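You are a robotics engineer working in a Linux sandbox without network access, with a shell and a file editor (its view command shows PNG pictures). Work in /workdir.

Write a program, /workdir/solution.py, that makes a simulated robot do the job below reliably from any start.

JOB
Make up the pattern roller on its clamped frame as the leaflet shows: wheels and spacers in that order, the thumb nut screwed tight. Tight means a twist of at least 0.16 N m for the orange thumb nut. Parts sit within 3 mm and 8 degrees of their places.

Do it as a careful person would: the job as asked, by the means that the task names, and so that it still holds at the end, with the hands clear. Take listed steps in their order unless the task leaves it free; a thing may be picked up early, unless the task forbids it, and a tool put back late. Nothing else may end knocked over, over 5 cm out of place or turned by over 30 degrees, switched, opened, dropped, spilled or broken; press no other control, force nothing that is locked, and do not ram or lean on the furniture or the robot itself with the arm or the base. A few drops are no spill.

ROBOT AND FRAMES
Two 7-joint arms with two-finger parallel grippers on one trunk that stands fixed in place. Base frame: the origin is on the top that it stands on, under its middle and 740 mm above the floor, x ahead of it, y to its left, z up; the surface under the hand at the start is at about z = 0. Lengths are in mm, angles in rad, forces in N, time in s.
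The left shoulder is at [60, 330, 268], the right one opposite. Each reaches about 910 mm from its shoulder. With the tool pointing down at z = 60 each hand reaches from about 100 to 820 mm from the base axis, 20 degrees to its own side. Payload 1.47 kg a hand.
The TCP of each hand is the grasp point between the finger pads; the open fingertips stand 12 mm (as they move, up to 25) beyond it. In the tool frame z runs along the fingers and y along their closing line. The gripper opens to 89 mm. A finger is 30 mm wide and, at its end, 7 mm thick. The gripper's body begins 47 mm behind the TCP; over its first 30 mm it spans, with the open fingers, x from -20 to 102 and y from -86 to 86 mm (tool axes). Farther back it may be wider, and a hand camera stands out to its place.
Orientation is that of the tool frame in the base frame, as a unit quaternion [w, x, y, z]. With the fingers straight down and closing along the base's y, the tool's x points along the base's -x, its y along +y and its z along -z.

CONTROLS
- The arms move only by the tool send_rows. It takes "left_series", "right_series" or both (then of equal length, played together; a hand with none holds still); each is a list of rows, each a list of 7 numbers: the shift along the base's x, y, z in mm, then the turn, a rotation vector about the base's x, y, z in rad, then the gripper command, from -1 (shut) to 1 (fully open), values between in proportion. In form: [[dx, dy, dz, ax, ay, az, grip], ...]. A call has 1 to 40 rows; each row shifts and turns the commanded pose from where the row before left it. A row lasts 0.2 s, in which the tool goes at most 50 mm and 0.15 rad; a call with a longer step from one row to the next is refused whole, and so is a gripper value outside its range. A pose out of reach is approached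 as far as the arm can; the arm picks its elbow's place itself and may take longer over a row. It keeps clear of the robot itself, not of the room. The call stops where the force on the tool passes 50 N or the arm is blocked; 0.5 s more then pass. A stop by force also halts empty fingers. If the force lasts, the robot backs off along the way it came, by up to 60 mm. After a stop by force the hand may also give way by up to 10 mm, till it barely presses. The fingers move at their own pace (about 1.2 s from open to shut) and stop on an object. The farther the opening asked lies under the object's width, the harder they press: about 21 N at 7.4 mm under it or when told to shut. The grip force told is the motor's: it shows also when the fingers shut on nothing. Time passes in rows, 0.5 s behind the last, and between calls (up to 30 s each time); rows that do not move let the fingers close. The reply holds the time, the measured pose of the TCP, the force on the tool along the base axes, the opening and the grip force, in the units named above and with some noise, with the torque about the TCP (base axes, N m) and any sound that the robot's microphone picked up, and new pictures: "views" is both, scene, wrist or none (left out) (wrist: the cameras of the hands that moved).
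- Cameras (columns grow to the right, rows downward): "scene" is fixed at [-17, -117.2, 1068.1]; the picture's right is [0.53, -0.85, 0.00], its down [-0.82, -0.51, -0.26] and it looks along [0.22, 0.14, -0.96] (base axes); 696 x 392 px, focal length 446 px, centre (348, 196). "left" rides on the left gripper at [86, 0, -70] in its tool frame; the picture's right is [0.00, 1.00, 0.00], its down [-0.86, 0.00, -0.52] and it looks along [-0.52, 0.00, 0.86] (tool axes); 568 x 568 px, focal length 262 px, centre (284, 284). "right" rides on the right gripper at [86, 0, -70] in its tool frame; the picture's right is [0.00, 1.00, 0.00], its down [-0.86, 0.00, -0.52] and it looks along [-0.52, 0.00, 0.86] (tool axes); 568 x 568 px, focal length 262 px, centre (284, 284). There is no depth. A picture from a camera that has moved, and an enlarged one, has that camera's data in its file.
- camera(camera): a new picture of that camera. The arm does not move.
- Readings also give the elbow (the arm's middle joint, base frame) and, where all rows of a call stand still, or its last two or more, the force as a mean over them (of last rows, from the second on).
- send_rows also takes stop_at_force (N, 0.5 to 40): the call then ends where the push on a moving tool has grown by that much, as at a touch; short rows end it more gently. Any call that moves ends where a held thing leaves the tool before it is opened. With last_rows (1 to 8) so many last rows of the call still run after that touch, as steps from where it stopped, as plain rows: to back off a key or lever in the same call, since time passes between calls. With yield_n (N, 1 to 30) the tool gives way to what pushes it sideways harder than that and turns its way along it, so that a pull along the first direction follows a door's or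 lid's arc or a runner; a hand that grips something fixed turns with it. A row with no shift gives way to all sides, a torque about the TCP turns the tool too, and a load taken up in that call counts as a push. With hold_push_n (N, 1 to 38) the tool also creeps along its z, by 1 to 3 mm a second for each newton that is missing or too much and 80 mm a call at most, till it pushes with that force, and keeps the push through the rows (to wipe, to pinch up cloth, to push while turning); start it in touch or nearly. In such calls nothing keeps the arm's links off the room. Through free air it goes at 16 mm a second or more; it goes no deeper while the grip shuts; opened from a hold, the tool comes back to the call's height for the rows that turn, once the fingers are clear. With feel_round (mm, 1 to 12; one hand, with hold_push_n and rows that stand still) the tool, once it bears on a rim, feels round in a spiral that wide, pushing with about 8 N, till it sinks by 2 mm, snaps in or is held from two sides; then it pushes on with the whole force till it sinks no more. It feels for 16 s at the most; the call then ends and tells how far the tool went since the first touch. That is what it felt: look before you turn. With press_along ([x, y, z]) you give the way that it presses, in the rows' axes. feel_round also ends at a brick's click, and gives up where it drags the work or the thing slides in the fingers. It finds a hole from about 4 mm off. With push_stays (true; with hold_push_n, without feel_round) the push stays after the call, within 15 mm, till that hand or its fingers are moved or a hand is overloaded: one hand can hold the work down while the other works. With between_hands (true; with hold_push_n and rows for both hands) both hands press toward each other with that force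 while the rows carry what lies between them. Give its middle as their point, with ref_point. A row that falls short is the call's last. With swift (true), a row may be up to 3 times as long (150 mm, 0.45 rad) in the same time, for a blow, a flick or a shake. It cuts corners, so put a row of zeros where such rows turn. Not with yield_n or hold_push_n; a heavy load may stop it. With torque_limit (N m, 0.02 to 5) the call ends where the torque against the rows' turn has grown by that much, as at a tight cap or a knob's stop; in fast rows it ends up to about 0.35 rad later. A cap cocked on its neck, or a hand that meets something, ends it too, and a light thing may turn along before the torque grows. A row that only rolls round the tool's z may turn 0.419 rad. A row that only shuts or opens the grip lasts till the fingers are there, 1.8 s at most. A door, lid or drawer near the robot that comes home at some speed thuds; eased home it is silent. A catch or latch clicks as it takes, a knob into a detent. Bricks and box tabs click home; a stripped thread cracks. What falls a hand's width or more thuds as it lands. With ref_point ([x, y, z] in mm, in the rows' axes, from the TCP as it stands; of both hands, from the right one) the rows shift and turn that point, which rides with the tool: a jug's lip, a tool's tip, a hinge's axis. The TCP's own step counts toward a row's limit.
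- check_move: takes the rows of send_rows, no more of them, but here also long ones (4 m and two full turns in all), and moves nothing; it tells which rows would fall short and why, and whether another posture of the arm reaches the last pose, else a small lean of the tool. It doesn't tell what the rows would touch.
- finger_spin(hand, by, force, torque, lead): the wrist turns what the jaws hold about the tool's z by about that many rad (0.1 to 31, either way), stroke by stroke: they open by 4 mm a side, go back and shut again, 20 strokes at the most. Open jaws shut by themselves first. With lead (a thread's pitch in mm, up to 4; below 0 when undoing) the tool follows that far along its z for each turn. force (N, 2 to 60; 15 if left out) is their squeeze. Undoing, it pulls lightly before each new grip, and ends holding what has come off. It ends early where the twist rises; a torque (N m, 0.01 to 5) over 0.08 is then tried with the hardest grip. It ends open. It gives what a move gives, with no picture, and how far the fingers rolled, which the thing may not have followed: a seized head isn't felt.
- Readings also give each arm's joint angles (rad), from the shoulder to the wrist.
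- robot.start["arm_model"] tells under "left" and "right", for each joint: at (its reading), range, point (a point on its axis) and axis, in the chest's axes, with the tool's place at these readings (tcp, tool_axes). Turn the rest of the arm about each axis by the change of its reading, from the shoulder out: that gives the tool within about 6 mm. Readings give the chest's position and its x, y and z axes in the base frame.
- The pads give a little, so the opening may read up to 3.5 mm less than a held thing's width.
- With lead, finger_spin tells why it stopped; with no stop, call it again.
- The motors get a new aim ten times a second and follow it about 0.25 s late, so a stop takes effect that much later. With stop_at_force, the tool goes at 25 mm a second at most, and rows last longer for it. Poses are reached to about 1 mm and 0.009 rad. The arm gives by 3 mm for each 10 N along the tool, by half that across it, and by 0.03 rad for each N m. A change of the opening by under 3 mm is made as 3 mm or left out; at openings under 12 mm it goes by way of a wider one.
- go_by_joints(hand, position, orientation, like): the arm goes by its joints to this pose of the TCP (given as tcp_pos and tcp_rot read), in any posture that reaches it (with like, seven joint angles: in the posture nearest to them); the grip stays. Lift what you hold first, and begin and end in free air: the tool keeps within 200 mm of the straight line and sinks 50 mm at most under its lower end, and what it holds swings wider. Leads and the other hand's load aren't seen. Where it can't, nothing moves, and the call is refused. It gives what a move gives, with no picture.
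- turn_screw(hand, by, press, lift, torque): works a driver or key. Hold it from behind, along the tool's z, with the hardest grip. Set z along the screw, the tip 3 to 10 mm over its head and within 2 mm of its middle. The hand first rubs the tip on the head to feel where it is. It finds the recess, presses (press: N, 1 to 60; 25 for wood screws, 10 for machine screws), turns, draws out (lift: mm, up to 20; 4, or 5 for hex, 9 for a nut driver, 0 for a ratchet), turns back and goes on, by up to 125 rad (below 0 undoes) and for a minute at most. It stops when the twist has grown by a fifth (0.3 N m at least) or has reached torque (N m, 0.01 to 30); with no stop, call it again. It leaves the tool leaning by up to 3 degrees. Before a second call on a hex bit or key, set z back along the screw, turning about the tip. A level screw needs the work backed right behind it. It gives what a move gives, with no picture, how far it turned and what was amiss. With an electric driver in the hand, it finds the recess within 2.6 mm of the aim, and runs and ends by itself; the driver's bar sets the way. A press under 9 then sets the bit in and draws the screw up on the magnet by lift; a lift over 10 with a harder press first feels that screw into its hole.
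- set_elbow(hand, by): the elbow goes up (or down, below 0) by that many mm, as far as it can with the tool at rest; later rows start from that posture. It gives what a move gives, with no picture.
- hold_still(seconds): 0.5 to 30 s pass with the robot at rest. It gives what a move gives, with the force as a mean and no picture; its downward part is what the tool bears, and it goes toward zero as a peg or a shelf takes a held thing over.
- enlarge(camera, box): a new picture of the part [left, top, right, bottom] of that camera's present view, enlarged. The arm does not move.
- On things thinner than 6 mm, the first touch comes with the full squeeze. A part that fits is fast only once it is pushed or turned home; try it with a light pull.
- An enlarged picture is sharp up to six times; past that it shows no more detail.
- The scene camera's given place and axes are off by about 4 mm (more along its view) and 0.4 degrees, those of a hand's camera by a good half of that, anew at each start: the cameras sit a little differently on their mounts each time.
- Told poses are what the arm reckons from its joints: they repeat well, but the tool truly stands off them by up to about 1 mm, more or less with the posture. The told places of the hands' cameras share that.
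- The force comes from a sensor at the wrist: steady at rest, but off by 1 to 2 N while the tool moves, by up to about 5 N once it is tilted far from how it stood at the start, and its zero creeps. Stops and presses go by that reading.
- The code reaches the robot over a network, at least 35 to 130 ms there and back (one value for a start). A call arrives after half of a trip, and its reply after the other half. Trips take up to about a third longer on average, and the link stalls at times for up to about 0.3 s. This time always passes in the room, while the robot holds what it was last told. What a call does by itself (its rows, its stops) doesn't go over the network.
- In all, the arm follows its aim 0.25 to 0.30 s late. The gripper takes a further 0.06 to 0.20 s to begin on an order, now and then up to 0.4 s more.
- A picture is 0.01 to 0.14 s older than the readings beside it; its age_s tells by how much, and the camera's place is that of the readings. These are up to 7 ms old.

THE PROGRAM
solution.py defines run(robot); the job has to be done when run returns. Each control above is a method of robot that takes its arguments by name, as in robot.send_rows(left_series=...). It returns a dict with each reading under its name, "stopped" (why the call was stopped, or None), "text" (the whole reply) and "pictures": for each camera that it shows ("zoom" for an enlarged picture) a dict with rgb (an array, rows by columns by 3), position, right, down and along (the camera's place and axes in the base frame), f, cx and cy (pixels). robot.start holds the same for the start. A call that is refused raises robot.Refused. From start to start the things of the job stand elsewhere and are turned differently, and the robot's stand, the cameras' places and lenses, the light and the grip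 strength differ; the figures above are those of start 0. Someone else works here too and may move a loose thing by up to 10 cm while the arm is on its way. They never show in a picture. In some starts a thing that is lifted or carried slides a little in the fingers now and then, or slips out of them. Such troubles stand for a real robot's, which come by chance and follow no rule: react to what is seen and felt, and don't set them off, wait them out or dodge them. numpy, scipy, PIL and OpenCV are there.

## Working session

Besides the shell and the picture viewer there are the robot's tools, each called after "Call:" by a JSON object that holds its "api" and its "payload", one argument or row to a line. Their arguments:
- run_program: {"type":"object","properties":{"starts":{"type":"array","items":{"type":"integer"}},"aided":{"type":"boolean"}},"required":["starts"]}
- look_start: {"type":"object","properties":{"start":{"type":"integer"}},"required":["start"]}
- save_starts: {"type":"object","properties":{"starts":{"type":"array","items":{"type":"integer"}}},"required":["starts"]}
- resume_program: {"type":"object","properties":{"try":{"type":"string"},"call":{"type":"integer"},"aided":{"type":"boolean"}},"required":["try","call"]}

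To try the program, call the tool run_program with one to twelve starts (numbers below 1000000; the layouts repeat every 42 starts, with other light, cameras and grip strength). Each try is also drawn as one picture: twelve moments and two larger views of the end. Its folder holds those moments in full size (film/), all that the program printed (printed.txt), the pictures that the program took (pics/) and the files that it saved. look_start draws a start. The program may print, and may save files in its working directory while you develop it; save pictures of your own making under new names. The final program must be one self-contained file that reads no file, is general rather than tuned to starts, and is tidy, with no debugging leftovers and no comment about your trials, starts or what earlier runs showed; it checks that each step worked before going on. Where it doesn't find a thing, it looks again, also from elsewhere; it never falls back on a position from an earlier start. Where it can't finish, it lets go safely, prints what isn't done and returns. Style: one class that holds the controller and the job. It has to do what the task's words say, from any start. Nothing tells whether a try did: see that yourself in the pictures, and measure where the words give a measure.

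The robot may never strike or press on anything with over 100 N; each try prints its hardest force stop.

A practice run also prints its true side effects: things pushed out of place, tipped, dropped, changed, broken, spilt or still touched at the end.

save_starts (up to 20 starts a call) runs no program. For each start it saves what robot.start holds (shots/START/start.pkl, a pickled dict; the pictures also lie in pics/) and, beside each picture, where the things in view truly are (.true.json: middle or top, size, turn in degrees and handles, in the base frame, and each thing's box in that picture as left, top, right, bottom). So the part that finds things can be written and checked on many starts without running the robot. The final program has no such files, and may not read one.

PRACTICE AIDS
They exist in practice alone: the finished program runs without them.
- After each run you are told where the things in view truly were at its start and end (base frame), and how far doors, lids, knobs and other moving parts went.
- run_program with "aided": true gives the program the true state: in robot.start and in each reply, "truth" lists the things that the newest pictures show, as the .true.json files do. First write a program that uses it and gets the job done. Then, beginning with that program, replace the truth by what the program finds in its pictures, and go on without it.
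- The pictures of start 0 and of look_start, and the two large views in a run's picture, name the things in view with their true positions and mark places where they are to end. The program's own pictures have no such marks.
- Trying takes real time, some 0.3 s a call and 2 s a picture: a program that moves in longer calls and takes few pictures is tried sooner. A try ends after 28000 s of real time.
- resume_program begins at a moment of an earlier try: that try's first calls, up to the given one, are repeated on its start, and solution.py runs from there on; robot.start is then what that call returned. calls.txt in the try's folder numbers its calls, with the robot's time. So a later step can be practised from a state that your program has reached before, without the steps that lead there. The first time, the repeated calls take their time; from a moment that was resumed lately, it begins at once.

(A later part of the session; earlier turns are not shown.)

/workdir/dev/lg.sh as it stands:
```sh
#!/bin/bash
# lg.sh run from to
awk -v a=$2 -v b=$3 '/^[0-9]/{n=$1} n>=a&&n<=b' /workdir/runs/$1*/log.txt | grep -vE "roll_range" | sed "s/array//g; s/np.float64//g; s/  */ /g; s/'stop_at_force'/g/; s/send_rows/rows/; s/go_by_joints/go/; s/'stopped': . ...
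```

Call:
{"api": "run_program", "payload": {
  "starts": [13,14,15,16,17,1,19,20,22,24,25,26],
  "aided": true
}}

```text
start 13: the program ran to its end; ended at 632 s after 315 calls; force stops 0; side effects: none; picture: runs/024_start13/film.png
truly, at the start (base frame, mm): green leaf wheel middle [250.0, 409.0, 10.0], turned 153.0 degrees; red star wheel middle [212.0, -51.0, 10.0], turned -127.0 degrees; black spacer middle [416.0, 260.0, 6.0], turned 53.0 degrees; blue stripe wheel middle [272.0, 517.0, 10.0], turned 56.0 degrees; black spacer middle [367.0, -55.0, 6.0], turned -74.0 degrees; yellow dot wheel middle [288.0, 207.0, 10.0], turned 176.0 degrees; orange thumb nut middle [323.0, 131.0, 8.0], turned -125.0 degrees; leaflet middle [554.0, 160.0, 133.0], turned -92.0 degrees
truly, at the end (base frame, mm): green leaf wheel middle [215.0, 230.0, 41.0], turned 77.0 degrees; black spacer middle [215.0, 230.0, 57.0], turned 33.0 degrees; red star wheel middle [215.0, 230.0, 73.0], turned -103.0 degrees; black spacer middle [215.0, 230.0, 89.0], turned -24.0 degrees; blue stripe wheel middle [215.0, 230.0, 105.0], turned 56.0 degrees; black spacer middle [215.0, 230.0, 121.0], turned -44.0 degrees; yellow dot wheel middle [215.0, 230.0, 137.0], turned -112.0 degrees; orange thumb nut middle [215.0, 230.0, 157.0], turned -109.0 degrees
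The nut took a twist of 0.24 N m.
Done: the axle holds green, spacer, red, spacer, blue, spacer, yellow and the tight nut.

start 14: the program ran to its end; ended at 621 s after 310 calls; force stops 0; side effects: none; picture: runs/024_start14/film.png
truly, at the start (base frame, mm): green leaf wheel middle [816.0, 234.0, 10.0], turned -102.0 degrees; black spacer middle [745.0, 77.0, 6.0], turned 55.0 degrees; red star wheel middle [175.0, 34.0, 10.0], turned 12.0 degrees; black spacer middle [498.0, 153.0, 6.0], turned -140.0 degrees; blue stripe wheel middle [684.0, 149.0, 10.0], turned -45.0 degrees; black spacer middle [499.0, 19.0, 6.0], turned 86.0 degrees; yellow dot wheel middle [624.0, -17.0, 10.0], turned -19.0 degrees; orange thumb nut middle [339.0, 191.0, 8.0], turned 65.0 degrees; leaflet middle [631.0, -216.0, 133.0], turned 178.0 degrees
truly, at the end (base frame, mm): green leaf wheel middle [530.0, 85.0, 41.0], turned 130.0 degrees; black spacer middle [530.0, 85.0, 121.0], turned -32.0 degrees; red star wheel middle [530.0, 85.0, 73.0], turned -18.0 degrees; blue stripe wheel middle [530.0, 85.0, 105.0], turned -164.0 degrees; yellow dot wheel middle [530.0, 85.0, 137.0], turned -3.0 degrees; orange thumb nut middle [530.0, 85.0, 157.0], turned 46.0 degrees
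The nut took a twist of 0.24 N m.
Done: the axle holds green, spacer, red, spacer, blue, spacer, yellow and the tight nut.

start 15: the program ran to its end; ended at 653 s after 317 calls; force stops 0; side effects: none; picture: runs/024_start15/film.png
truly, at the start (base frame, mm): green leaf wheel middle [168.0, -191.0, 10.0], turned 62.0 degrees; black spacer middle [306.0, 116.0, 6.0], turned 25.0 degrees; red star wheel middle [375.0, -282.0, 10.0], turned 37.0 degrees; black spacer middle [369.0, -63.0, 6.0], turned -45.0 degrees; blue stripe wheel middle [180.0, -65.0, 10.0], turned 121.0 degrees; black spacer middle [362.0, -397.0, 6.0], turned -46.0 degrees; yellow dot wheel middle [334.0, -165.0, 10.0], turned -98.0 degrees; orange thumb nut middle [200.0, -285.0, 8.0], turned 18.0 degrees; leaflet middle [575.0, -58.0, 133.0], turned -88.0 degrees
truly, at the end (base frame, mm): green leaf wheel middle [265.0, -120.0, 41.0], turned 164.0 degrees; black spacer middle [265.0, -120.0, 121.0], turned 8.0 degrees; red star wheel middle [265.0, -120.0, 73.0], turned 70.0 degrees; black spacer middle [265.0, -120.0, 57.0], turned -42.0 degrees; blue stripe wheel middle [265.0, -120.0, 105.0], turned 107.0 degrees; black spacer middle [265.0, -120.0, 89.0], turned 18.0 degrees; yellow dot wheel middle [265.0, -120.0, 137.0], turned 30.0 degrees; orange thumb nut middle [265.0, -120.0, 157.0], turned 21.0 degrees
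Trouble: the green part slipped out of the fingers.
Trouble: the spacer part slipped out of the fingers.
The nut took a twist of 0.23 N m.
Done: the axle holds green, spacer, red, spacer, blue, spacer, yellow and the tight nut.

start 16: the program ran to its end; ended at 624 s after 320 calls; force stops 0; side effects: none; picture: runs/024_start16/film.png
truly, at the start (base frame, mm): green leaf wheel middle [513.0, 79.0, 10.0], turned 166.0 degrees; black spacer middle [809.0, 3.0, 6.0], turned 179.0 degrees; red star wheel middle [104.0, -89.0, 10.0], turned -138.0 degrees; black spacer middle [681.0, 16.0, 6.0], turned 80.0 degrees; blue stripe wheel middle [644.0, 234.0, 10.0], turned -150.0 degrees; black spacer middle [223.0, 126.0, 6.0], turned 75.0 degrees; yellow dot wheel middle [609.0, 24.0, 10.0], turned 11.0 degrees; orange thumb nut middle [339.0, 170.0, 8.0], turned 69.0 degrees; leaflet middle [523.0, -208.0, 133.0], turned 160.0 degrees
truly, at the end (base frame, mm): green leaf wheel middle [430.0, 85.0, 41.0], turned -158.0 degrees; red star wheel middle [430.0, 85.0, 73.0], turned -176.0 degrees; blue stripe wheel middle [430.0, 85.0, 105.0], turned 82.0 degrees; yellow dot wheel middle [430.0, 85.0, 137.0], turned -103.0 degrees; orange thumb nut middle [430.0, 85.0, 157.0], turned 61.0 degrees
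The nut took a twist of 0.24 N m.
Done: the axle holds green, spacer, red, spacer, blue, spacer, yellow and the tight nut.

start 17: the program ran to its end; ended at 639 s after 328 calls; force stops 0; side effects: none; picture: runs/024_start17/film.png
truly, at the start (base frame, mm): green leaf wheel middle [102.0, 499.0, 10.0], turned -13.0 degrees; black spacer middle [199.0, 353.0, 6.0], turned -34.0 degrees; red star wheel middle [157.0, -249.0, 10.0], turned -57.0 degrees; black spacer middle [305.0, 394.0, 6.0], turned 158.0 degrees; blue stripe wheel middle [285.0, 208.0, 10.0], turned 51.0 degrees; black spacer middle [335.0, -150.0, 6.0], turned 27.0 degrees; yellow dot wheel middle [148.0, 208.0, 10.0], turned 77.0 degrees; orange thumb nut middle [105.0, 7.0, 8.0], turned 166.0 degrees; leaflet middle [561.0, 85.0, 133.0], turned -100.0 degrees
truly, at the end (base frame, mm): green leaf wheel middle [215.0, 130.0, 41.0], turned 83.0 degrees; red star wheel middle [215.0, 130.0, 73.0], turned -121.0 degrees; blue stripe wheel middle [215.0, 130.0, 105.0], turned 57.0 degrees; black spacer middle [215.0, 130.0, 121.0], turned 63.0 degrees; yellow dot wheel middle [215.0, 130.0, 137.0], turned 24.0 degrees; orange thumb nut middle [215.0, 130.0, 157.0], turned -15.0 degrees
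The nut took a twist of 0.25 N m.
Done: the axle holds green, spacer, red, spacer, blue, spacer, yellow and the tight nut.

start 1: the program ran to its end; ended at 545 s after 278 calls; force stops 0; side effects: none; picture: runs/024_start1/film.png
truly, at the start (base frame, mm): green leaf wheel middle [335.0, 91.0, 10.0], turned 156.0 degrees; black spacer middle [475.0, 442.0, 6.0], turned 15.0 degrees; red star wheel middle [289.0, 349.0, 10.0], turned 61.0 degrees; black spacer middle [656.0, 312.0, 6.0], turned -84.0 degrees; blue stripe wheel middle [476.0, 341.0, 10.0], turned -102.0 degrees; black spacer middle [190.0, 259.0, 6.0], turned 5.0 degrees; yellow dot wheel middle [535.0, 518.0, 10.0], turned -166.0 degrees; orange thumb nut middle [124.0, 55.0, 8.0], turned 31.0 degrees; leaflet middle [531.0, -25.0, 133.0], turned -155.0 degrees
truly, at the end (base frame, mm): green leaf wheel middle [315.0, 223.0, 41.0], turned -107.0 degrees; black spacer middle [315.0, 223.0, 89.0], turned -90.0 degrees; red star wheel middle [315.0, 223.0, 73.0], turned 50.0 degrees; black spacer middle [315.0, 223.0, 121.0], turned -107.0 degrees; blue stripe wheel middle [315.0, 223.0, 105.0], turned -126.0 degrees; black spacer middle [315.0, 223.0, 57.0], turned 177.0 degrees; yellow dot wheel middle [314.0, 223.0, 137.0], turned 149.0 degrees; orange thumb nut middle [315.0, 223.0, 157.0], turned 16.0 degrees
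The nut took a twist of 0.26 N m.
Done: the axle holds green, spacer, red, spacer, blue, spacer, yellow and the tight nut.

start 19: the program ran to its end; ended at 610 s after 321 calls; force stops 0; side effects: none; picture: runs/024_start19/film.png
truly, at the start (base frame, mm): green leaf wheel middle [243.0, 413.0, 10.0], turned -44.0 degrees; black spacer middle [236.0, 97.0, 6.0], turned 179.0 degrees; red star wheel middle [199.0, -341.0, 10.0], turned 29.0 degrees; black spacer middle [206.0, 341.0, 6.0], turned -74.0 degrees; blue stripe wheel middle [211.0, 201.0, 10.0], turned -100.0 degrees; black spacer middle [276.0, -48.0, 6.0], turned 36.0 degrees; yellow dot wheel middle [300.0, 232.0, 10.0], turned -159.0 degrees; orange thumb nut middle [344.0, -103.0, 8.0], turned -52.0 degrees; leaflet middle [537.0, 28.0, 133.0], turned -75.0 degrees
truly, at the end (base frame, mm): green leaf wheel middle [215.0, 30.0, 41.0], turned 131.0 degrees; red star wheel middle [215.0, 30.0, 73.0], turned -6.0 degrees; black spacer middle [215.0, 30.0, 89.0], turned 170.0 degrees; blue stripe wheel middle [215.0, 30.0, 105.0], turned -40.0 degrees; black spacer middle [215.0, 30.0, 121.0], turned 6.0 degrees; yellow dot wheel middle [215.0, 30.0, 137.0], turned -159.0 degrees; orange thumb nut middle [215.0, 30.0, 157.0], turned 42.0 degrees
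The nut took a twist of 0.28 N m.
Done: the axle holds green, spacer, red, spacer, blue, spacer, yellow and the tight nut.

start 20: the program ran to its end; ended at 627 s after 310 calls; force stops 0; side effects: none; picture: runs/024_start20/film.png
truly, at the start (base frame, mm): green leaf wheel middle [120.0, -44.0, 10.0], turned 115.0 degrees; black spacer middle [63.0, 97.0, 6.0], turned -54.0 degrees; red star wheel middle [276.0, -111.0, 10.0], turned -60.0 degrees; blue stripe wheel middle [349.0, 228.0, 10.0], turned 56.0 degrees; black spacer middle [159.0, -178.0, 6.0], turned -99.0 degrees; yellow dot wheel middle [128.0, 91.0, 10.0], turned -168.0 degrees; orange thumb nut middle [345.0, 84.0, 8.0], turned -119.0 degrees; leaflet middle [536.0, 111.0, 133.0], turned -95.0 degrees
truly, at the end (base frame, mm): green leaf wheel middle [215.0, 130.0, 41.0], turned -9.0 degrees; black spacer middle [215.0, 130.0, 57.0], turned -6.0 degrees; red star wheel middle [215.0, 130.0, 73.0], turned 24.0 degrees; black spacer middle [215.0, 130.0, 121.0], turned -109.0 degrees; blue stripe wheel middle [215.0, 130.0, 105.0], turned 63.0 degrees; yellow dot wheel middle [215.0, 130.0, 137.0], turned 110.0 degrees; orange thumb nut middle [215.0, 130.0, 157.0], turned -104.0 degrees
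Trouble: the left arm found no free way.
The nut took a twist of 0.28 N m.
Done: the axle holds green, spacer, red, spacer, blue, spacer, yellow and the tight nut.

start 22: the program ran to its end; ended at 441 s after 428 calls; force stops 0; side effects: none; picture: runs/024_start22/film.png
truly, at the start (base frame, mm): green leaf wheel middle [494.0, -27.0, 10.0], turned -56.0 degrees; black spacer middle [472.0, 208.0, 6.0], turned 73.0 degrees; red star wheel middle [79.0, 92.0, 10.0], turned 16.0 degrees; black spacer middle [806.0, 23.0, 6.0], turned 166.0 degrees; blue stripe wheel middle [704.0, 35.0, 10.0], turned -31.0 degrees; black spacer middle [316.0, 63.0, 6.0], turned -76.0 degrees; yellow dot wheel middle [304.0, 142.0, 10.0], turned 90.0 degrees; orange thumb nut middle [235.0, -16.0, 8.0], turned -133.0 degrees; leaflet middle [589.0, -245.0, 133.0], turned -168.0 degrees
truly, at the end (base frame, mm): green leaf wheel middle [530.0, 85.0, 41.0], turned 43.0 degrees; red star wheel middle [530.0, 85.0, 73.0], turned -51.0 degrees; black spacer middle [514.0, 209.0, 12.0], turned -120.0 degrees; blue stripe wheel middle [530.0, 85.0, 105.0], turned -39.0 degrees; yellow dot wheel middle [304.0, 142.0, 10.0], turned 90.0 degrees; orange thumb nut middle [235.0, -16.0, 8.0], turned -133.0 degrees
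Trouble: the spacer part slipped out of the fingers.
Trouble: the spacer part could not be taken.
Trouble: the spacer part could not be taken.
Trouble: the spacer part could not be taken.
Trouble: the spacer part could not be taken.
Trouble: the spacer part could not be taken.
Not done: the spacer part could not be put on the axle.  The axle holds green, spacer, red, spacer, blue; the nut is not known to be tight.

start 24: the program ran to its end; ended at 603 s after 287 calls; force stops 0; side effects: none; picture: runs/024_start24/film.png
truly, at the start (base frame, mm): green leaf wheel middle [603.0, 218.0, 10.0], turned -154.0 degrees; black spacer middle [574.0, -93.0, 6.0], turned 120.0 degrees; red star wheel middle [142.0, -21.0, 10.0], turned 138.0 degrees; black spacer middle [570.0, -42.0, 6.0], turned -88.0 degrees; blue stripe wheel middle [835.0, 155.0, 10.0], turned 104.0 degrees; black spacer middle [361.0, 281.0, 6.0], turned -106.0 degrees; yellow dot wheel middle [347.0, 169.0, 10.0], turned -59.0 degrees; orange thumb nut middle [557.0, 19.0, 8.0], turned -127.0 degrees; leaflet middle [572.0, -251.0, 133.0], turned -173.0 degrees
truly, at the end (base frame, mm): green leaf wheel middle [530.0, 85.0, 41.0], turned 168.0 degrees; red star wheel middle [530.0, 85.0, 73.0], turned 144.0 degrees; blue stripe wheel middle [530.0, 85.0, 105.0], turned 81.0 degrees; black spacer middle [530.0, 85.0, 121.0], turned -121.0 degrees; yellow dot wheel middle [530.0, 85.0, 137.0], turned -74.0 degrees; orange thumb nut middle [530.0, 85.0, 157.0], turned 7.0 degrees
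The nut took a twist of 0.41 N m.
Done: the axle holds green, spacer, red, spacer, blue, spacer, yellow and the tight nut.

start 25: the program ran to its end; ended at 572 s after 292 calls; force stops 0; side effects: none; picture: runs/024_start25/film.png
truly, at the start (base frame, mm): green leaf wheel middle [331.0, -215.0, 10.0], turned -76.0 degrees; black spacer middle [403.0, -2.0, 6.0], turned -85.0 degrees; red star wheel middle [841.0, -79.0, 10.0], turned 123.0 degrees; black spacer middle [355.0, -155.0, 6.0], turned -81.0 degrees; blue stripe wheel middle [106.0, -166.0, 10.0], turned 160.0 degrees; black spacer middle [577.0, 3.0, 6.0], turned 115.0 degrees; yellow dot wheel middle [160.0, 38.0, 10.0], turned -29.0 degrees; orange thumb nut middle [665.0, -171.0, 8.0], turned -61.0 degrees; leaflet middle [555.0, 230.0, 133.0], turned 15.0 degrees
truly, at the end (base frame, mm): green leaf wheel middle [470.0, -85.0, 41.0], turned 35.0 degrees; black spacer middle [470.0, -85.0, 57.0], turned -110.0 degrees; red star wheel middle [470.0, -85.0, 73.0], turned -56.0 degrees; black spacer middle [470.0, -85.0, 89.0], turned -67.0 degrees; blue stripe wheel middle [470.0, -85.0, 105.0], turned -102.0 degrees; yellow dot wheel middle [470.0, -85.0, 137.0], turned -66.0 degrees; orange thumb nut middle [470.0, -85.0, 157.0], turned -76.0 degrees
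The nut took a twist of 0.30 N m.
Done: the axle holds green, spacer, red, spacer, blue, spacer, yellow and the tight nut.

start 26: the program ran to its end; ended at 691 s after 332 calls; force stops 0; side effects: none; picture: runs/024_start26/film.png
truly, at the start (base frame, mm): green leaf wheel middle [213.0, 82.0, 10.0], turned 33.0 degrees; black spacer middle [341.0, 93.0, 6.0], turned -150.0 degrees; red star wheel middle [81.0, -134.0, 10.0], turned 85.0 degrees; black spacer middle [291.0, -213.0, 6.0], turned 166.0 degrees; blue stripe wheel middle [248.0, 217.0, 10.0], turned -155.0 degrees; black spacer middle [358.0, -423.0, 6.0], turned -142.0 degrees; yellow dot wheel middle [135.0, 205.0, 10.0], turned 107.0 degrees; orange thumb nut middle [12.0, -194.0, 8.0], turned -104.0 degrees; leaflet middle [527.0, 10.0, 133.0], turned -83.0 degrees
truly, at the end (base frame, mm): green leaf wheel middle [215.0, -70.0, 41.0], turned 112.0 degrees; red star wheel middle [215.0, -70.0, 73.0], turned 123.0 degrees; blue stripe wheel middle [215.0, -70.0, 105.0], turned -168.0 degrees; yellow dot wheel middle [215.0, -70.0, 137.0], turned 47.0 degrees; orange thumb nut middle [215.0, -70.0, 157.0], turned -35.0 degrees
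Trouble: the spacer part slipped out of the fingers.
The nut took a twist of 0.22 N m.
Done: the axle holds green, spacer, red, spacer, blue, spacer, yellow and the tight nut.
```

```bash
cd /workdir; python3 dev/sm.py 024_start15 024_start26 | cut -c1-260;  python3 dev/sm.py 024_start22 | cut -c1-260 | head -40
```

```text
===== 024_start15
70 70 96.2 go_by_joints r {} 0.86 -> [222.1 76.5 299.1] F [0.2, 0.1, 1.6] Tz 0.04 w 28.8 1.5 {'stopped': 'stopped (right hand): the held thing left the tool; the commanded pose is now the measured one', 'heard': 'thud, thud', 'stoppe
70 ## slip_on RAISED RuntimeError('the green part slipped out of the fingers')
74 ## find_part ['green'] (([ 265.07, -119.4 , 31.37]), ([0., 0., 1.]), 0.1, 'guess', ([ 265.55, -119.63, 31. ]), [([245.0, 313.0, 10.0], 180)]) 0.3s
76 ## find_part ['green'] (([ 265.24, -119.32, 28.05]), ([0., 0., 1.]), 0.12, 'guess', ([ 265.55, -119.63, 31. ]), [([245.0, 313.0, 10.0], 180)]) 0.3s
79 ## find_part ['green'] (([ 265.53, -118.68, 23.23]), ([0., 0., 1.]), 0.1, 'guess', ([ 265.55, -119.63, 31. ]), [([245.0, 313.0, 10.0], 180)]) 0.3s
79 ## height_on_axle ['right', 'green'] None 1.0s
154 154 226.5 send_rows r {g: 15.0} [ 1.03 -0.02 65.62 -0. ] -> [307.1 116.7 86. ] F [0.2, 0.1, 0.0] Tz 0.0 w 0.0 15.0 { row 13 (right hand): the held thing left the tool; the commanded pose is now the measured one', 'stopped in row 1
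154 ## pick RAISED RuntimeError('the spacer part slipped out of the fingers')
284 284 452.2 send_rows r {'hold_push_n': 7, 'feel_round': 5, 'press_along': [0, 0, -1]} [0. 0. 0. 0.] -> [ 264.6 -119.6 184.4] F [-1.7, 6.5, 5.4] Tz -0.02 w 30.0 20.7 {'the right tool went since the first touch': [-0.4, -0.2, -0.9]}
calls 317 failed routes 1
===== 024_start26
49 ## find_part ['green'] (([213.58, -69.3 , 31.9 ]), ([0., 0., 1.]), 0.5, 'guess', ([214.52, -69.35, 31. ]), [([215.0, -70.0, 41.0], 0)]) 0.3s
67 67 97.5 go_by_joints l {} 0.16 -> [363.7 -61.3 140.3] F [1.3, 0.3, 2.3] Tz 0.01 w 0.0 23.0 {'stopped': 'stopped (left hand): the held thing left the tool; the commanded pose is now the measured one', 'stopped (left hand)': 'the he
94 ## pick [] False 0.4s
147 ## pick [] False 0.1s
198 ## find_part ['blue'] (([213.71, -69.17, 95.79]), ([0., 0., 1.]), 0.53, 'guess', ([214.52, -69.35, 95. ]), [([215.0, -70.0, 105.0], 0)]) 0.3s
305 305 499.0 send_rows r {'hold_push_n': 7, 'feel_round': 5, 'press_along': [0, 0, -1]} [0. 0. 0. 0.] -> [210.4 -66.3 191. ] F [4.1, 1.7, 8.4] Tz 0.02 w 30.4 27.9 {'the right tool went since the first touch': [-1.4, 0.2, -1.3]}
306 306 502.5 send_rows r {'torque_limit': 0.12, 'ref_point': [3.575172557179627, -3.0447569034588895, -34.151432662594516]} [ 0. 0. -0.2 -1. ] -> [215.8 -64.4 190.7] F [7.3, 2.2, 7.5] Tz 0.07 w 30.4 27.3
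calls 332 failed routes 6
===== 024_start22
213 213 309.3 go_by_joints l {} 0.08 -> [582.6 258.2 140.2] F [0.1, 0.3, 0.0] Tz -0.02 w 0.0 21.0 {'stopped': 'stopped (left hand): the held thing left the tool; the commanded pose is now the measured one', 'heard': 'thud', 'stopped (
213 ## slip_on RAISED RuntimeError('the spacer part slipped out of the fingers')
218 ## find_part ['spacer'] (([529.96, 85.79, 117.09]), ([0., 0., 1.]), 0.23, 'guess', ([530.16, 84.86, 115. ]), [([530.0, 85.0, 57.0], 0), ([514.0, 209.0, 12.0], 90), ([530.0, 85.0, 89.0], 0)]) 0.3s
220 ## find_part ['spacer'] (([529.99, 84.13, 116.56]), ([0., 0., 1.]), 0.24, 'guess', ([530.16, 84.86, 115. ]), [([530.0, 85.0, 57.0], 0), ([514.0, 209.0, 12.0], 90), ([530.0, 85.0, 89.0], 0)]) 0.3s
223 ## find_part ['spacer'] (([531.1 , 85.17, 117.8 ]), ([0., 0., 1.]), 0.2, 'guess', ([530.16, 84.86, 115. ]), [([530.0, 85.0, 57.0], 0), ([514.0, 209.0, 12.0], 90), ([530.0, 85.0, 89.0], 0)]) 0.3s
223 ## height_on_axle ['left', 'spacer'] None 1.1s
229 ## find_part ['spacer'] (([506.8 , 204.92, 0. ]), ([0., 0., 1.]), 0.23, 'guess', ([516.52, 210.07, 0. ]), [([514.0, 209.0, 12.0], 90), ([530.0, 85.0, 89.0], 0)]) 0.3s
229 ## pick [] False 0.4s
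234 ## find_part ['spacer'] (([507.59, 204.95, 0. ]), ([0., 0., 1.]), 0.24, 'guess', ([516.57, 209.89, 0. ]), [([514.0, 209.0, 12.0], 90), ([530.0, 85.0, 89.0], 0)]) 0.3s
234 ## pick [] False 0.4s
239 ## find_part ['spacer'] (([507.35, 205.06, 0. ]), ([0., 0., 1.]), 0.22, 'guess', ([516.58, 209.98, 0. ]), [([514.0, 209.0, 12.0], 90), ([530.0, 85.0, 89.0], 0)]) 0.3s
239 ## pick [] False 0.4s
243 ## pick [] False 0.1s
249 ## find_part ['spacer'] (([516.84, 210. , 0. ]), ([0., 0., 1.]), 0.26, 'guess', ([517.13, 209.27, 0. ]), [([530.0, 85.0, 57.0], 0), ([514.0, 209.0, 12.0], 90), ([530.0, 85.0, 89.0], 0)]) 0.3s
249 ## pick [] False 0.4s
254 ## find_part ['spacer'] (([516.67, 209.73, -0. ]), ([0., 0., 1.]), 0.27, 'guess', ([517.03, 209.02, -0. ]), [([530.0, 85.0, 57.0], 0), ([514.0, 209.0, 12.0], 90), ([530.0, 85.0, 89.0], 0)]) 0.3s
254 ## pick [] False 0.4s
259 ## find_part ['spacer'] (([516.66, 209.76, 0. ]), ([0., 0., 1.]), 0.26, 'guess', ([517.03, 209.07, 0. ]), [([530.0, 85.0, 57.0], 0), ([514.0, 209.0, 12.0], 90), ([530.0, 85.0, 89.0], 0)]) 0.3s
259 ## pick [] False 0.4s
264 ## find_part ['spacer'] (([517.1 , 210.02, 0. ]), ([0., 0., 1.]), 0.26, 'guess', ([517.06, 209.15, 0. ]), [([530.0, 85.0, 57.0], 0), ([514.0, 209.0, 12.0], 90), ([530.0, 85.0, 89.0], 0)]) 0.3s
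264 ## pick [] False 0.4s
269 ## find_part ['spacer'] (([517.17, 209.8 , 0. ]), ([0., 0., 1.]), 0.25, 'guess', ([516.95, 209.06, 0. ]), [([530.0, 85.0, 57.0], 0), ([514.0, 209.0, 12.0], 90), ([530.0, 85.0, 89.0], 0)]) 0.4s
269 ## pick [] False 0.5s
274 ## find_part ['spacer'] (([516.98, 209.93, 0. ]), ([0., 0., 1.]), 0.25, 'guess', ([517.03, 209.09, 0. ]), [([530.0, 85.0, 57.0], 0), ([514.0, 209.0, 12.0], 90), ([530.0, 85.0, 89.0], 0)]) 0.3s
274 ## pick [] False 0.4s
279 ## find_part ['spacer'] (([516.78, 209.8 , 0. ]), ([0., 0., 1.]), 0.25, 'guess', ([517.05, 209.18, 0. ]), [([530.0, 85.0, 57.0], 0), ([514.0, 209.0, 12.0], 90), ([530.0, 85.0, 89.0], 0)]) 0.3s
279 ## pick [] False 0.4s
284 ## find_part ['spacer'] (([512.01, 207.31, 0. ]), ([0., 0., 1.]), 0.26, 'guess', ([517.11, 209.08, 0. ]), [([530.0, 85.0, 57.0], 0), ([514.0, 209.0, 12.0], 90), ([530.0, 85.0, 89.0], 0)]) 0.4s
284 ## pick [] False 0.4s
289 ## find_part ['spacer'] (([516.66, 209.78, 0. ]), ([0., 0., 1.]), 0.27, 'guess', ([516.73, 209.16, 0. ]), [([530.0, 85.0, 57.0], 0), ([514.0, 209.0, 12.0], 90), ([530.0, 85.0, 89.0], 0)]) 0.3s
289 ## pick [] False 0.4s
294 ## find_part ['spacer'] (([511.95, 207.78, 0. ]), ([0., 0., 1.]), 0.27, 'guess', ([517. , 209.14, 0. ]), [([530.0, 85.0, 57.0], 0), ([514.0, 209.0, 12.0], 90), ([530.0, 85.0, 89.0], 0)]) 0.3s
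294 ## pick [] False 0.4s
299 ## find_part ['spacer'] (([511.5 , 207.42, 0. ]), ([0., 0., 1.]), 0.27, 'guess', ([517.23, 209.22, 0. ]), [([530.0, 85.0, 57.0], 0), ([514.0, 209.0, 12.0], 90), ([530.0, 85.0, 89.0], 0)]) 0.3s
299 ## pick [] False 0.4s
304 ## find_part ['spacer'] (([512.01, 207.67, 0. ]), ([0., 0., 1.]), 0.26, 'guess', ([517.06, 209.17, 0. ]), [([530.0, 85.0, 57.0], 0), ([514.0, 209.0, 12.0], 90), ([530.0, 85.0, 89.0], 0)]) 0.3s
304 ## pick [] False 0.4s
309 ## find_part ['spacer'] (([512.09, 207.25, 0. ]), ([0., 0., 1.]), 0.25, 'guess', ([517.05, 209. , 0. ]), [([530.0, 85.0, 57.0], 0), ([514.0, 209.0, 12.0], 90), ([530.0, 85.0, 89.0], 0)]) 0.3s
309 ## pick [] False 0.4s
```

View /workdir/runs/024_start22/film.png

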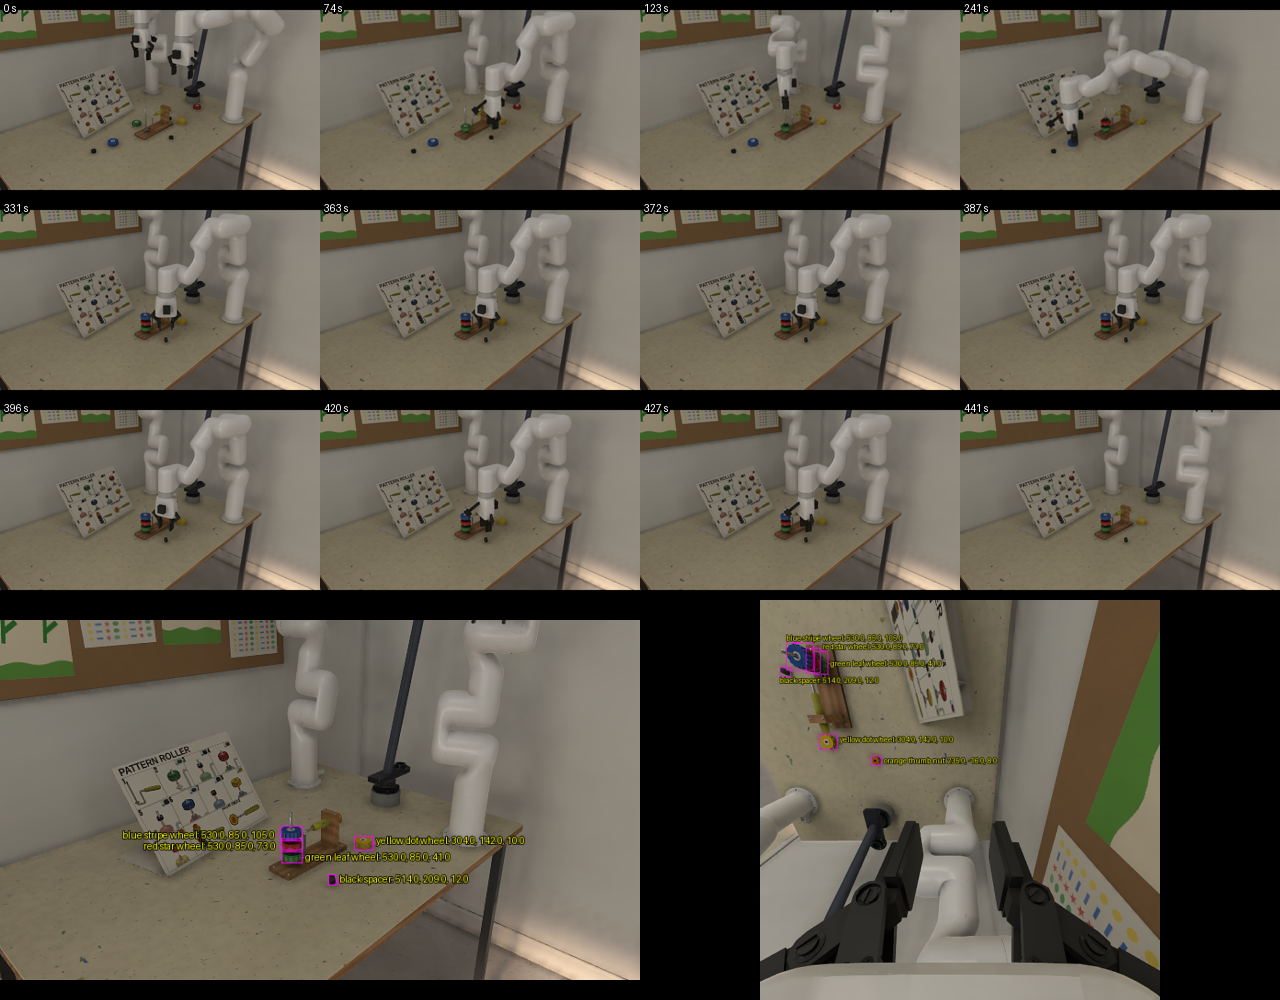

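```bash
cd /workdir; cat dev/m1.py; dev/lg.sh 024_start15 60 112 220; ls runs/024_start15/pics | head -100 | tr '\n' ' '
```

```text
from geo import *
import sys
P=sys.argv[1]
ims=[]
for n in sys.argv[4:]:
    f=glob.glob(f'/workdir/runs/{P}*/pics/{int(n):03d}_*.png')[0]
    im=cv2.imread(f)[:,:,::-1]
    S=int(sys.argv[3])
    im=cv2.resize(im,(S,int(S*im.shape[0]/im.shape[1])),interpolation=cv2.INTER_AREA).copy()
    cv2.putText(im,n,(4,14),0,0.5,(255,255,0),1)
    ims.append(im)
mont(ims,int(sys.argv[2]),'/workdir/view/a.png')
60 81.9 rows r {g: 5.0} [ 0.29 -0.26 -9.09 -0. ] -> [ 167.5 -191.3 26. ] F [0.0, 0.1, 0.0] Tz 0.0 w 78.0 0.1 
61 84.0 rows r {} [0. 0. 0. 0.] -> [ 167.5 -191.3 26.1] F [-0.2, 0.1, 0.5] Tz 0.0 w 51.9 20.3 
62 87.2 rows r {g: 15.0} [ 0.29 -0.16 63.81 0. ] -> [ 167.9 -191.3 89.4] F [0.0, 0.0, -0.2] Tz -0.01 w 51.9 20.1 
## pick [] True 1.1s
## route ['right'] 2 0.2s
63 88.8 go r {} 0.05 -> [ 120.7 -159.5 120. ] F [-0.1, -0.1, -0.3] Tz -0.01 w 51.9 20.4 
64 90.6 go r {} 0.01 -> [215.2 6.2 200.4] F [-0.4, -0.4, -0.3] Tz -0.04 w 51.9 20.3 
65 go REFUSED it found no way there; nothing moved
66 go REFUSED it found no way there; nothing moved
67 92.0 go r {} 0.04 -> [225.4 33.4 229.3] F [-0.4, -0.2, -0.3] Tz -0.04 w 51.9 20.6 
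68 93.1 go r {} 0.06 -> [229.1 53.1 255.2] F [0.1, -0.9, -0.1] Tz 0.03 w 51.9 20.2 
69 94.8 go r {} 0.04 -> [224.4 74.6 292.1] F [-0.1, -0.7, -0.4] Tz -0.01 w 51.9 20.6 
70 96.2 go r {} 0.86 -> [222.1 76.5 299.1] F [0.2, 0.1, 1.6] Tz 0.04 w 28.8 1.5 {'stopped': 'stopped (right hand): the held thing left the tool; the commanded pose is now the measured one', 'heard': 'thud, thud', 'stoppe
## slip_on RAISED RuntimeError('the green part slipped out of the fingers')
71 97.9 rows r {} [0. 0. 0. 0.] -> [221.8 75.8 296.6] F [-0.1, -0.4, -0.1] Tz -0.02 w 44.7 0.0 
## route ['right'] 1 0.0s
72 99.7 go r {} 0.01 -> [221.6 20.1 265.1] F [-0.3, -0.3, 0.2] Tz -0.04 w 44.7 0.1 
73 101.5 go r {} 0.0 -> [ 266.5 -120.6 227.3] F [0.0, 0.0, -0.3] Tz -0.01 w 44.7 0.1 
## route ['right'] 1 0.0s
74 enlarge {'camera': 'right', 'box': [239, 182, 329, 272]} {'6.31 times; it has an f, cx and cy of its own': ''}
## find_part ['green'] (([ 265.07, -119.4 , 31.37]), ([0., 0., 1.]), 0.1, 'guess', ([ 265.55, -119.63, 31. ]), [([245.0, 313.0, 10.0], 180)]) 0.3s
## route ['right'] 1 0.0s
75 104.3 go r {} 0.02 -> [ 266.3 -120.7 226.9] F [-0.1, 0.1, -0.2] Tz 0.0 w 44.7 0.0 
76 enlarge {'camera': 'right', 'box': [240, 184, 330, 274]} {'6.31 times; it has an f, cx and cy of its own': ''}
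## find_part ['green'] (([ 265.24, -119.32, 28.05]), ([0., 0., 1.]), 0.12, 'guess', ([ 265.55, -119.63, 31. ]), [([245.0, 313.0, 10.0], 180)]) 0.3s
## route ['right'] 1 0.0s
77 107.1 go r {} 0.01 -> [ 266.5 -120.6 226.8] F [-0.2, 0.0, -0.1] Tz 0.0 w 44.7 0.1 
78 109.5 go r {} 0.02 -> [ 266.3 -120.6 227.2] F [0.1, -0.1, -0.2] Tz -0.01 w 44.7 0.1 
79 enlarge {'camera': 'right', 'box': [238, 183, 328, 273]} {'6.31 times; it has an f, cx and cy of its own': ''}
## find_part ['green'] (([ 265.53, -118.68, 23.23]), ([0., 0., 1.]), 0.1, 'guess', ([ 265.55, -119.63, 31. ]), [([245.0, 313.0, 10.0], 180)]) 0.3s
## height_on_axle ['right', 'green'] None 1.0s
80 camera {'camera': 'scene'} {'taken': ''}
## note_parts [] ('scene', 'nut(202,-285)~8 spacer(362,-397)~8 blue(180,-64)~9 spacer(372,-66)~9 spacer(310,118)~11 red(379,-284)~11 yellow(337,-168)~13 green(254,308)~22', 916) 0.0s
## plan_grasp [] right cost 0.3 True at [254. 307.83 0. ] tilt 0.00 lean 0.00 head 1.31 open 78.0 q [ 1.28 0.83 0. 1.23 -0. 1.09 -0.03] 0.1s
81 111.8 rows r {} [0. 0. 0. 0.] -> [ 266.3 -120.6 227.1] F [0.0, 0.0, -0.1] Tz -0.01 w 78.0 0.1 
## route ['right'] 1 0.0s
82 113.7 go r {} 0.05 -> [316.1 101.1 230.6] F [0.0, 0.0, 0.0] Tz -0.01 w 78.0 0.1 
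83 115.3 go r {} 0.03 -> [253.5 307.5 89.7] F [-0.2, 0.0, -0.2] Tz -0.01 w 78.0 0.0 
84 camera {'camera': 'right'} {'taken': ''}
## note_parts [] ('right', 'nut(202,-285)~8 spacer(362,-397)~8 blue(180,-64)~9 spacer(372,-66)~9 spacer(310,118)~11 red(379,-284)~11 yellow(337,-168)~13 green(246,314)~7', 805) 0.0s
85 enlarge {'camera': 'right', 'box': [203, 208, 338, 343]} {'4.21 times; it has an f, cx and cy of its own': ''}
## find_part ['green'] (([245.82, 313.6 , 0. ]), ([0., 0., 1.]), 0.72, 'guess', ([246.05, 314.16, 0. ]), [([245.0, 313.0, 10.0], 180)]) 0.3s
86 118.5 rows r {g: 5.0} [ -7.68 6.1 -38.79 -0. ] -> [246. 314.2 51.3] F [0.0, -0.4, 0.1] Tz 0.0 w 78.0 0.0 
87 120.0 rows r {g: 5.0} [ -0.18 -0.6 -16.64 -0. ] -> [246. 313.4 34.2] F [0.0, -0.7, 0.0] Tz 0.0 w 78.0 0.1 
88 121.0 rows r {g: 5.0} [-0.18 0.2 -9.29 -0. ] -> [245.5 313.4 24.6] F [-0.2, 0.1, 0.0] Tz 0.0 w 78.0 0.0 
89 123.0 rows r {} [0. 0. 0. 0.] -> [245.3 313.6 25.2] F [-0.1, 0.0, 0.2] Tz 0.0 w 51.6 21.1 
90 126.3 rows r {g: 15.0} [ 0.52 -0. 64.71 -0. ] -> [245.9 313.5 90.5] F [-0.1, 0.1, -0.3] Tz -0.01 w 51.6 20.8 
## pick [] True 0.4s
## route ['right'] 1 0.0s
91 128.2 go r {} 0.03 -> [314. 104.6 231.5] F [-0.1, 0.0, -0.3] Tz 0.0 w 51.6 21.0 
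92 130.8 go r {} 0.01 -> [ 266.7 -120.2 227.2] F [0.1, 0.1, -0.1] Tz -0.01 w 51.6 20.4 
93 enlarge {'camera': 'right', 'box': [189, 259, 380, 451]} {'2.96 times; it has an f, cx and cy of its own': ''}
## find_part ['green'] (([ 267.02, -119.94, 201.69]), ([ 0., -0., 1.]), 0.78, 'guess', ([ 266.6 , -120.04, 202.6 ]), [([267.0, -121.0, 212.0], 180)]) 0.3s
## inspect_load ['right'] (True, namespace(kind='green', foot=([ 0.17, 0. , 25.06]), tilt=(-0.0036470703356698718))) 0.3s
94 132.7 rows r {g: 8.0} [ -1.1 0.52 -18.14 0. ] -> [ 265.6 -119.4 208.4] F [0.0, -0.1, -0.3] Tz 0.0 w 51.6 21.0 
95 133.9 rows r {g: 8.0} [ 0. -0.28 -10.34 0. ] -> [ 265.3 -120. 198.8] F [-0.2, -0.2, -0.4] Tz -0.01 w 51.6 20.5 
96 135.0 rows r {g: 8.0} [ 0.3 0.32 -7.74 0. ] -> [ 265.8 -119.4 191.6] F [-0.1, 0.0, -0.3] Tz -0.01 w 51.6 20.8 
97 136.3 rows r {g: 9.0} [ -0.2 -0.28 -14.54 0. ] -> [ 265.8 -119.6 185.3] F [-0.8, -1.2, 0.4] Tz 0.0 w 51.6 20.7 { row 3 (right hand): the force on the tool changed by as much as was asked; the commanded pose now lies o
98 143.7 rows r {'hold_push_n': 7, 'feel_round': 5, 'press_along': [0, 0, -1]} [0. 0. 0. 0.] -> [ 264.6 -119.8 115.7] F [-0.3, -0.2, 0.5] Tz -0.02 w 51.6 20.3 { row 5 (right hand): it sank and bears again, or is held fro
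## slip_on ['right'] True 0.3s
99 144.6 rows r {g: 8.0} [0. 0. 0. 0.] -> [ 264.6 -119.8 115.7] F [0.0, 0.0, 0.1] Tz -0.01 w 51.6 21.1 
100 146.7 rows r {} [0. 0. 0. 0.] -> [ 264.3 -120.4 115.6] F [0.0, -0.1, 0.0] Tz -0.01 w 71.7 0.0 
101 151.9 rows r {g: 15.0} [ 0. 0. 111.4 0. ] -> [ 264. -120.2 225.6] F [-0.1, -0.1, -0.2] Tz 0.0 w 71.7 0.1 
## route ['right'] 1 0.0s
102 152.8 go r {} 0.0 -> [ 266.2 -120.7 226.5] F [0.2, 0.4, -0.2] Tz -0.01 w 71.7 0.0 
## route ['right'] 1 0.0s
103 enlarge {'camera': 'right', 'box': [239, 183, 329, 273]} {'6.31 times; it has an f, cx and cy of its own': ''}
## find_part ['green'] (([ 265.26, -118.94, 32.11]), ([0., 0., 1.]), 0.57, 'guess', ([ 265.55, -119.63, 31. ]), [([265.0, -120.0, 41.0], 180)]) 0.3s
## height_on_axle ['right', 'green'] 32.11016830143986 0.3s
== checkpoint 103 add ('spacer',)
## plan_grasp [] right cost 0.2 True at [372.39 -66.39 0. ] tilt 0.00 lean 0.00 head 2.23 open 50.0 q [ 0.7 0.02 0. 2.45 -0. 0.67 -1.52] 0.1s
104 154.7 rows r {} [0. 0. 0. 0.] -> [ 266.2 -120.4 226.6] F [0.0, 0.0, -0.1] Tz -0.01 w 49.5 0.0 
## route ['right'] 2 0.1s
105 156.3 go r {} 0.03 -> [400.2 -99.1 212.3] F [0.1, 0.1, 0.0] Tz 0.0 w 49.5 0.0 
106 157.5 go r {} 0.08 -> [372.2 -66.6 92.3] F [0.2, 0.3, 0.0] Tz 0.01 w 49.5 0.1 
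107 camera {'camera': 'right'} {'taken': ''}
## note_parts [] ('right', 'nut(202,-285)~8 spacer(362,-397)~8 blue(180,-64)~9 spacer(370,-62)~5 spacer(310,118)~11 red(379,-284)~11 yellow(333,-165)~13', 756) 0.0s
108 enlarge {'camera': 'right', 'box': [240, 225, 330, 315]} {'6.31 times; it has an f, cx and cy of its own': ''}
## find_part ['spacer'] (([369.73, -62.12, 0. ]), ([0., 0., 1.]), 0.79, 'guess', ([369.77, -62.1 , 0. ]), [([306.0, 116.0, 6.0], 0), ([369.0, -63.0, 6.0], 0), ([362.0, -397.0, 6.0], 0)]) 0.4s
109 160.5 rows r {g: 5.0} [ -2.47 4.48 -38.78 -0. ] -> [369.8 -61.9 53.9] F [0.1, -0.1, 0.2] Tz 0.0 w 49.5 0.2 
110 162.0 rows r {g: 5.0} [ -0.07 -0.22 -16.63 -0. ] -> [369.5 -61.7 37. ] F [0.1, -0.1, 0.1] Tz -0.01 w 49.5 0.1 
111 163.1 rows r {g: 5.0} [ 0.23 -0.42 -9.48 -0. ] -> [370.3 -62.5 27.9] F [0.0, -0.2, -0.1] Tz 0.0 w 49.5 0.0 
112 165.2 rows r {} [0. 0. 0. 0.] -> [370.2 -62.6 27.8] F [0.1, 0.1, 0.1] Tz -0.01 w 23.7 21.3 
000_left.json 000_left.png 000_right.json 000_right.png 000_scene.json 000_scene.png 006_scene.json 006_scene.png 007_right.json 007_right.png 008_left.json 008_left.png 012_right.json 012_right.png 022_zoom.json 022_zoom.png 025_zoom.json 025_zoom.png 027_zoom.json 027_zoom.png 029_zoom.json 029_zoom.png 032_zoom.json 032_zoom.png 034_zoom.json 034_zoom.png 035_left.json 035_left.png 046_zoom.json 046_zoom.png 049_zoom.json 049_zoom.png 051_zoom.json 051_zoom.png 053_zoom.json 053_zoom.png 056_zoom.json 056_zoom.png 058_zoom.json 058_zoom.png 059_right.json 059_right.png 068_right.json 068_right.png 069_zoom.json 069_zoom.png 090_zoom.json 090_zoom.png 092_zoom.json 092_zoom.png 096_zoom.json 096_zoom.png 097_scene.json 097_scene.png 101_right.json 101_right.png 102_zoom.json 102_zoom.png 112_zoom.json 112_zoom.png 125_zoom.json 125_zoom.png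 129_right.json 129_right.png 130_zoom.json 130_zoom.png 140_zoom.json 140_zoom.png 149_zoom.json 149_zoom.png 152_right.json 152_right.png 153_zoom.json 153_zoom.png 163_zoom.json 163_zoom.png 172_zoom.json 172_zoom.png 176_right.json 176_right.png 177_zoom.json 177_zoom.png 188_right.json 188_right.png 189_zoom.json 189_zoom.png 198_zoom.json 198_zoom.png 208_zoom.json 208_zoom.png 211_right.json 211_right.png 212_zoom.json 212_zoom.png 221_zoom.json 221_zoom.png 230_zoom.json 230_zoom.png 232_scene.json 232_scene.png 
```

```bash
cd /workdir/dev; ls ../runs/024_start15/pics | grep zoom.png | tr '\n' ' '; echo; ls ../runs/024_start22/pics | grep png | tr '\n' ' '; python3 m1.py 024_start15 3 480 69 102 112 153 163 125
```

```text
022_zoom.png 025_zoom.png 027_zoom.png 029_zoom.png 032_zoom.png 034_zoom.png 046_zoom.png 049_zoom.png 051_zoom.png 053_zoom.png 056_zoom.png 058_zoom.png 069_zoom.png 090_zoom.png 092_zoom.png 096_zoom.png 102_zoom.png 112_zoom.png 125_zoom.png 130_zoom.png 140_zoom.png 149_zoom.png 153_zoom.png 163_zoom.png 172_zoom.png 177_zoom.png 189_zoom.png 198_zoom.png 208_zoom.png 212_zoom.png 221_zoom.png 230_zoom.png 237_zoom.png 246_zoom.png 254_zoom.png 260_zoom.png 270_zoom.png 279_zoom.png 288_zoom.png 295_zoom.png 311_zoom.png 319_zoom.png 331_zoom.png 342_zoom.png 359_zoom.png 
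000_left.png 000_right.png 000_scene.png 006_scene.png 007_right.png 008_left.png 011_right.png 019_zoom.png 022_zoom.png 024_zoom.png 026_zoom.png 029_zoom.png 031_zoom.png 032_left.png 035_left.png 036_zoom.png 046_zoom.png 059_zoom.png 064_left.png 065_zoom.png 075_zoom.png 088_zoom.png 096_zoom.png 099_zoom.png 101_zoom.png 103_zoom.png 106_zoom.png 108_zoom.png 109_right.png 115_right.png 116_zoom.png 127_zoom.png 138_zoom.png 145_right.png 146_zoom.png 153_zoom.png 168_right.png 169_zoom.png 178_zoom.png 190_zoom.png 196_left.png 197_zoom.png 206_zoom.png 217_zoom.png 222_left.png 223_zoom.png 229_zoom.png 240_left.png 241_zoom.png 253_zoom.png 256_zoom.png 259_zoom.png 260_scene.png 264_left.png 265_zoom.png 266_scene.png 269_left.png 270_zoom.png 271_scene.png 274_left.png 275_zoom.png 279_left.png 280_scene.png 284_left.png 285_zoom.png 286_scene.png 289_left.png 290_zoom.png 291_scene.png 294_left.png 295_zoom.png 296_scene.png 299_left.png 300_zoom.png 301_scene.png 304_left.png 305_zoom.png 306_scene.png 309_left.png 310_zoom.png 311_scene.png 314_left.png 315_zoom.png 316_scene.png 319_left.png 320_zoom.png 321_scene.png 324_left.png 325_zoom.png 326_scene.png 329_left.png 330_zoom.png 331_scene.png 334_left.png 335_zoom.png 336_scene.png 339_left.png 340_zoom.png 341_scene.png 344_left.png 345_zoom.png 346_scene.png 349_left.png 350_zoom.png 351_scene.png 354_left.png 355_zoom.png 356_scene.png 359_left.png 360_zoom.png 361_scene.png 364_left.png 365_zoom.png 366_scene.png 369_left.png 370_zoom.png 371_scene.png 374_left.png 375_zoom.png 376_scene.png 379_left.png 380_zoom.png 381_scene.png 384_left.png 385_zoom.png 386_scene.png 389_left.png 390_zoom.png 391_scene.png 394_left.png 395_zoom.png 396_scene.png 399_left.png 400_zoom.png 404_left.png 405_scene.png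 409_left.png 410_zoom.png 411_scene.png 414_left.png 415_zoom.png 416_scene.png 419_left.png 420_zoom.png 421_scene.png 424_left.png 425_zoom.png 426_scene.png 429_left.png 430_zoom.png 431_scene.png 434_left.png 435_zoom.png 436_scene.png 439_left.png 440_zoom.png 441_scene.png 444_left.png 445_zoom.png 446_scene.png 449_left.png 450_zoom.png 451_scene.png 454_left.png 455_zoom.png 456_scene.png 459_left.png 460_zoom.png 
```

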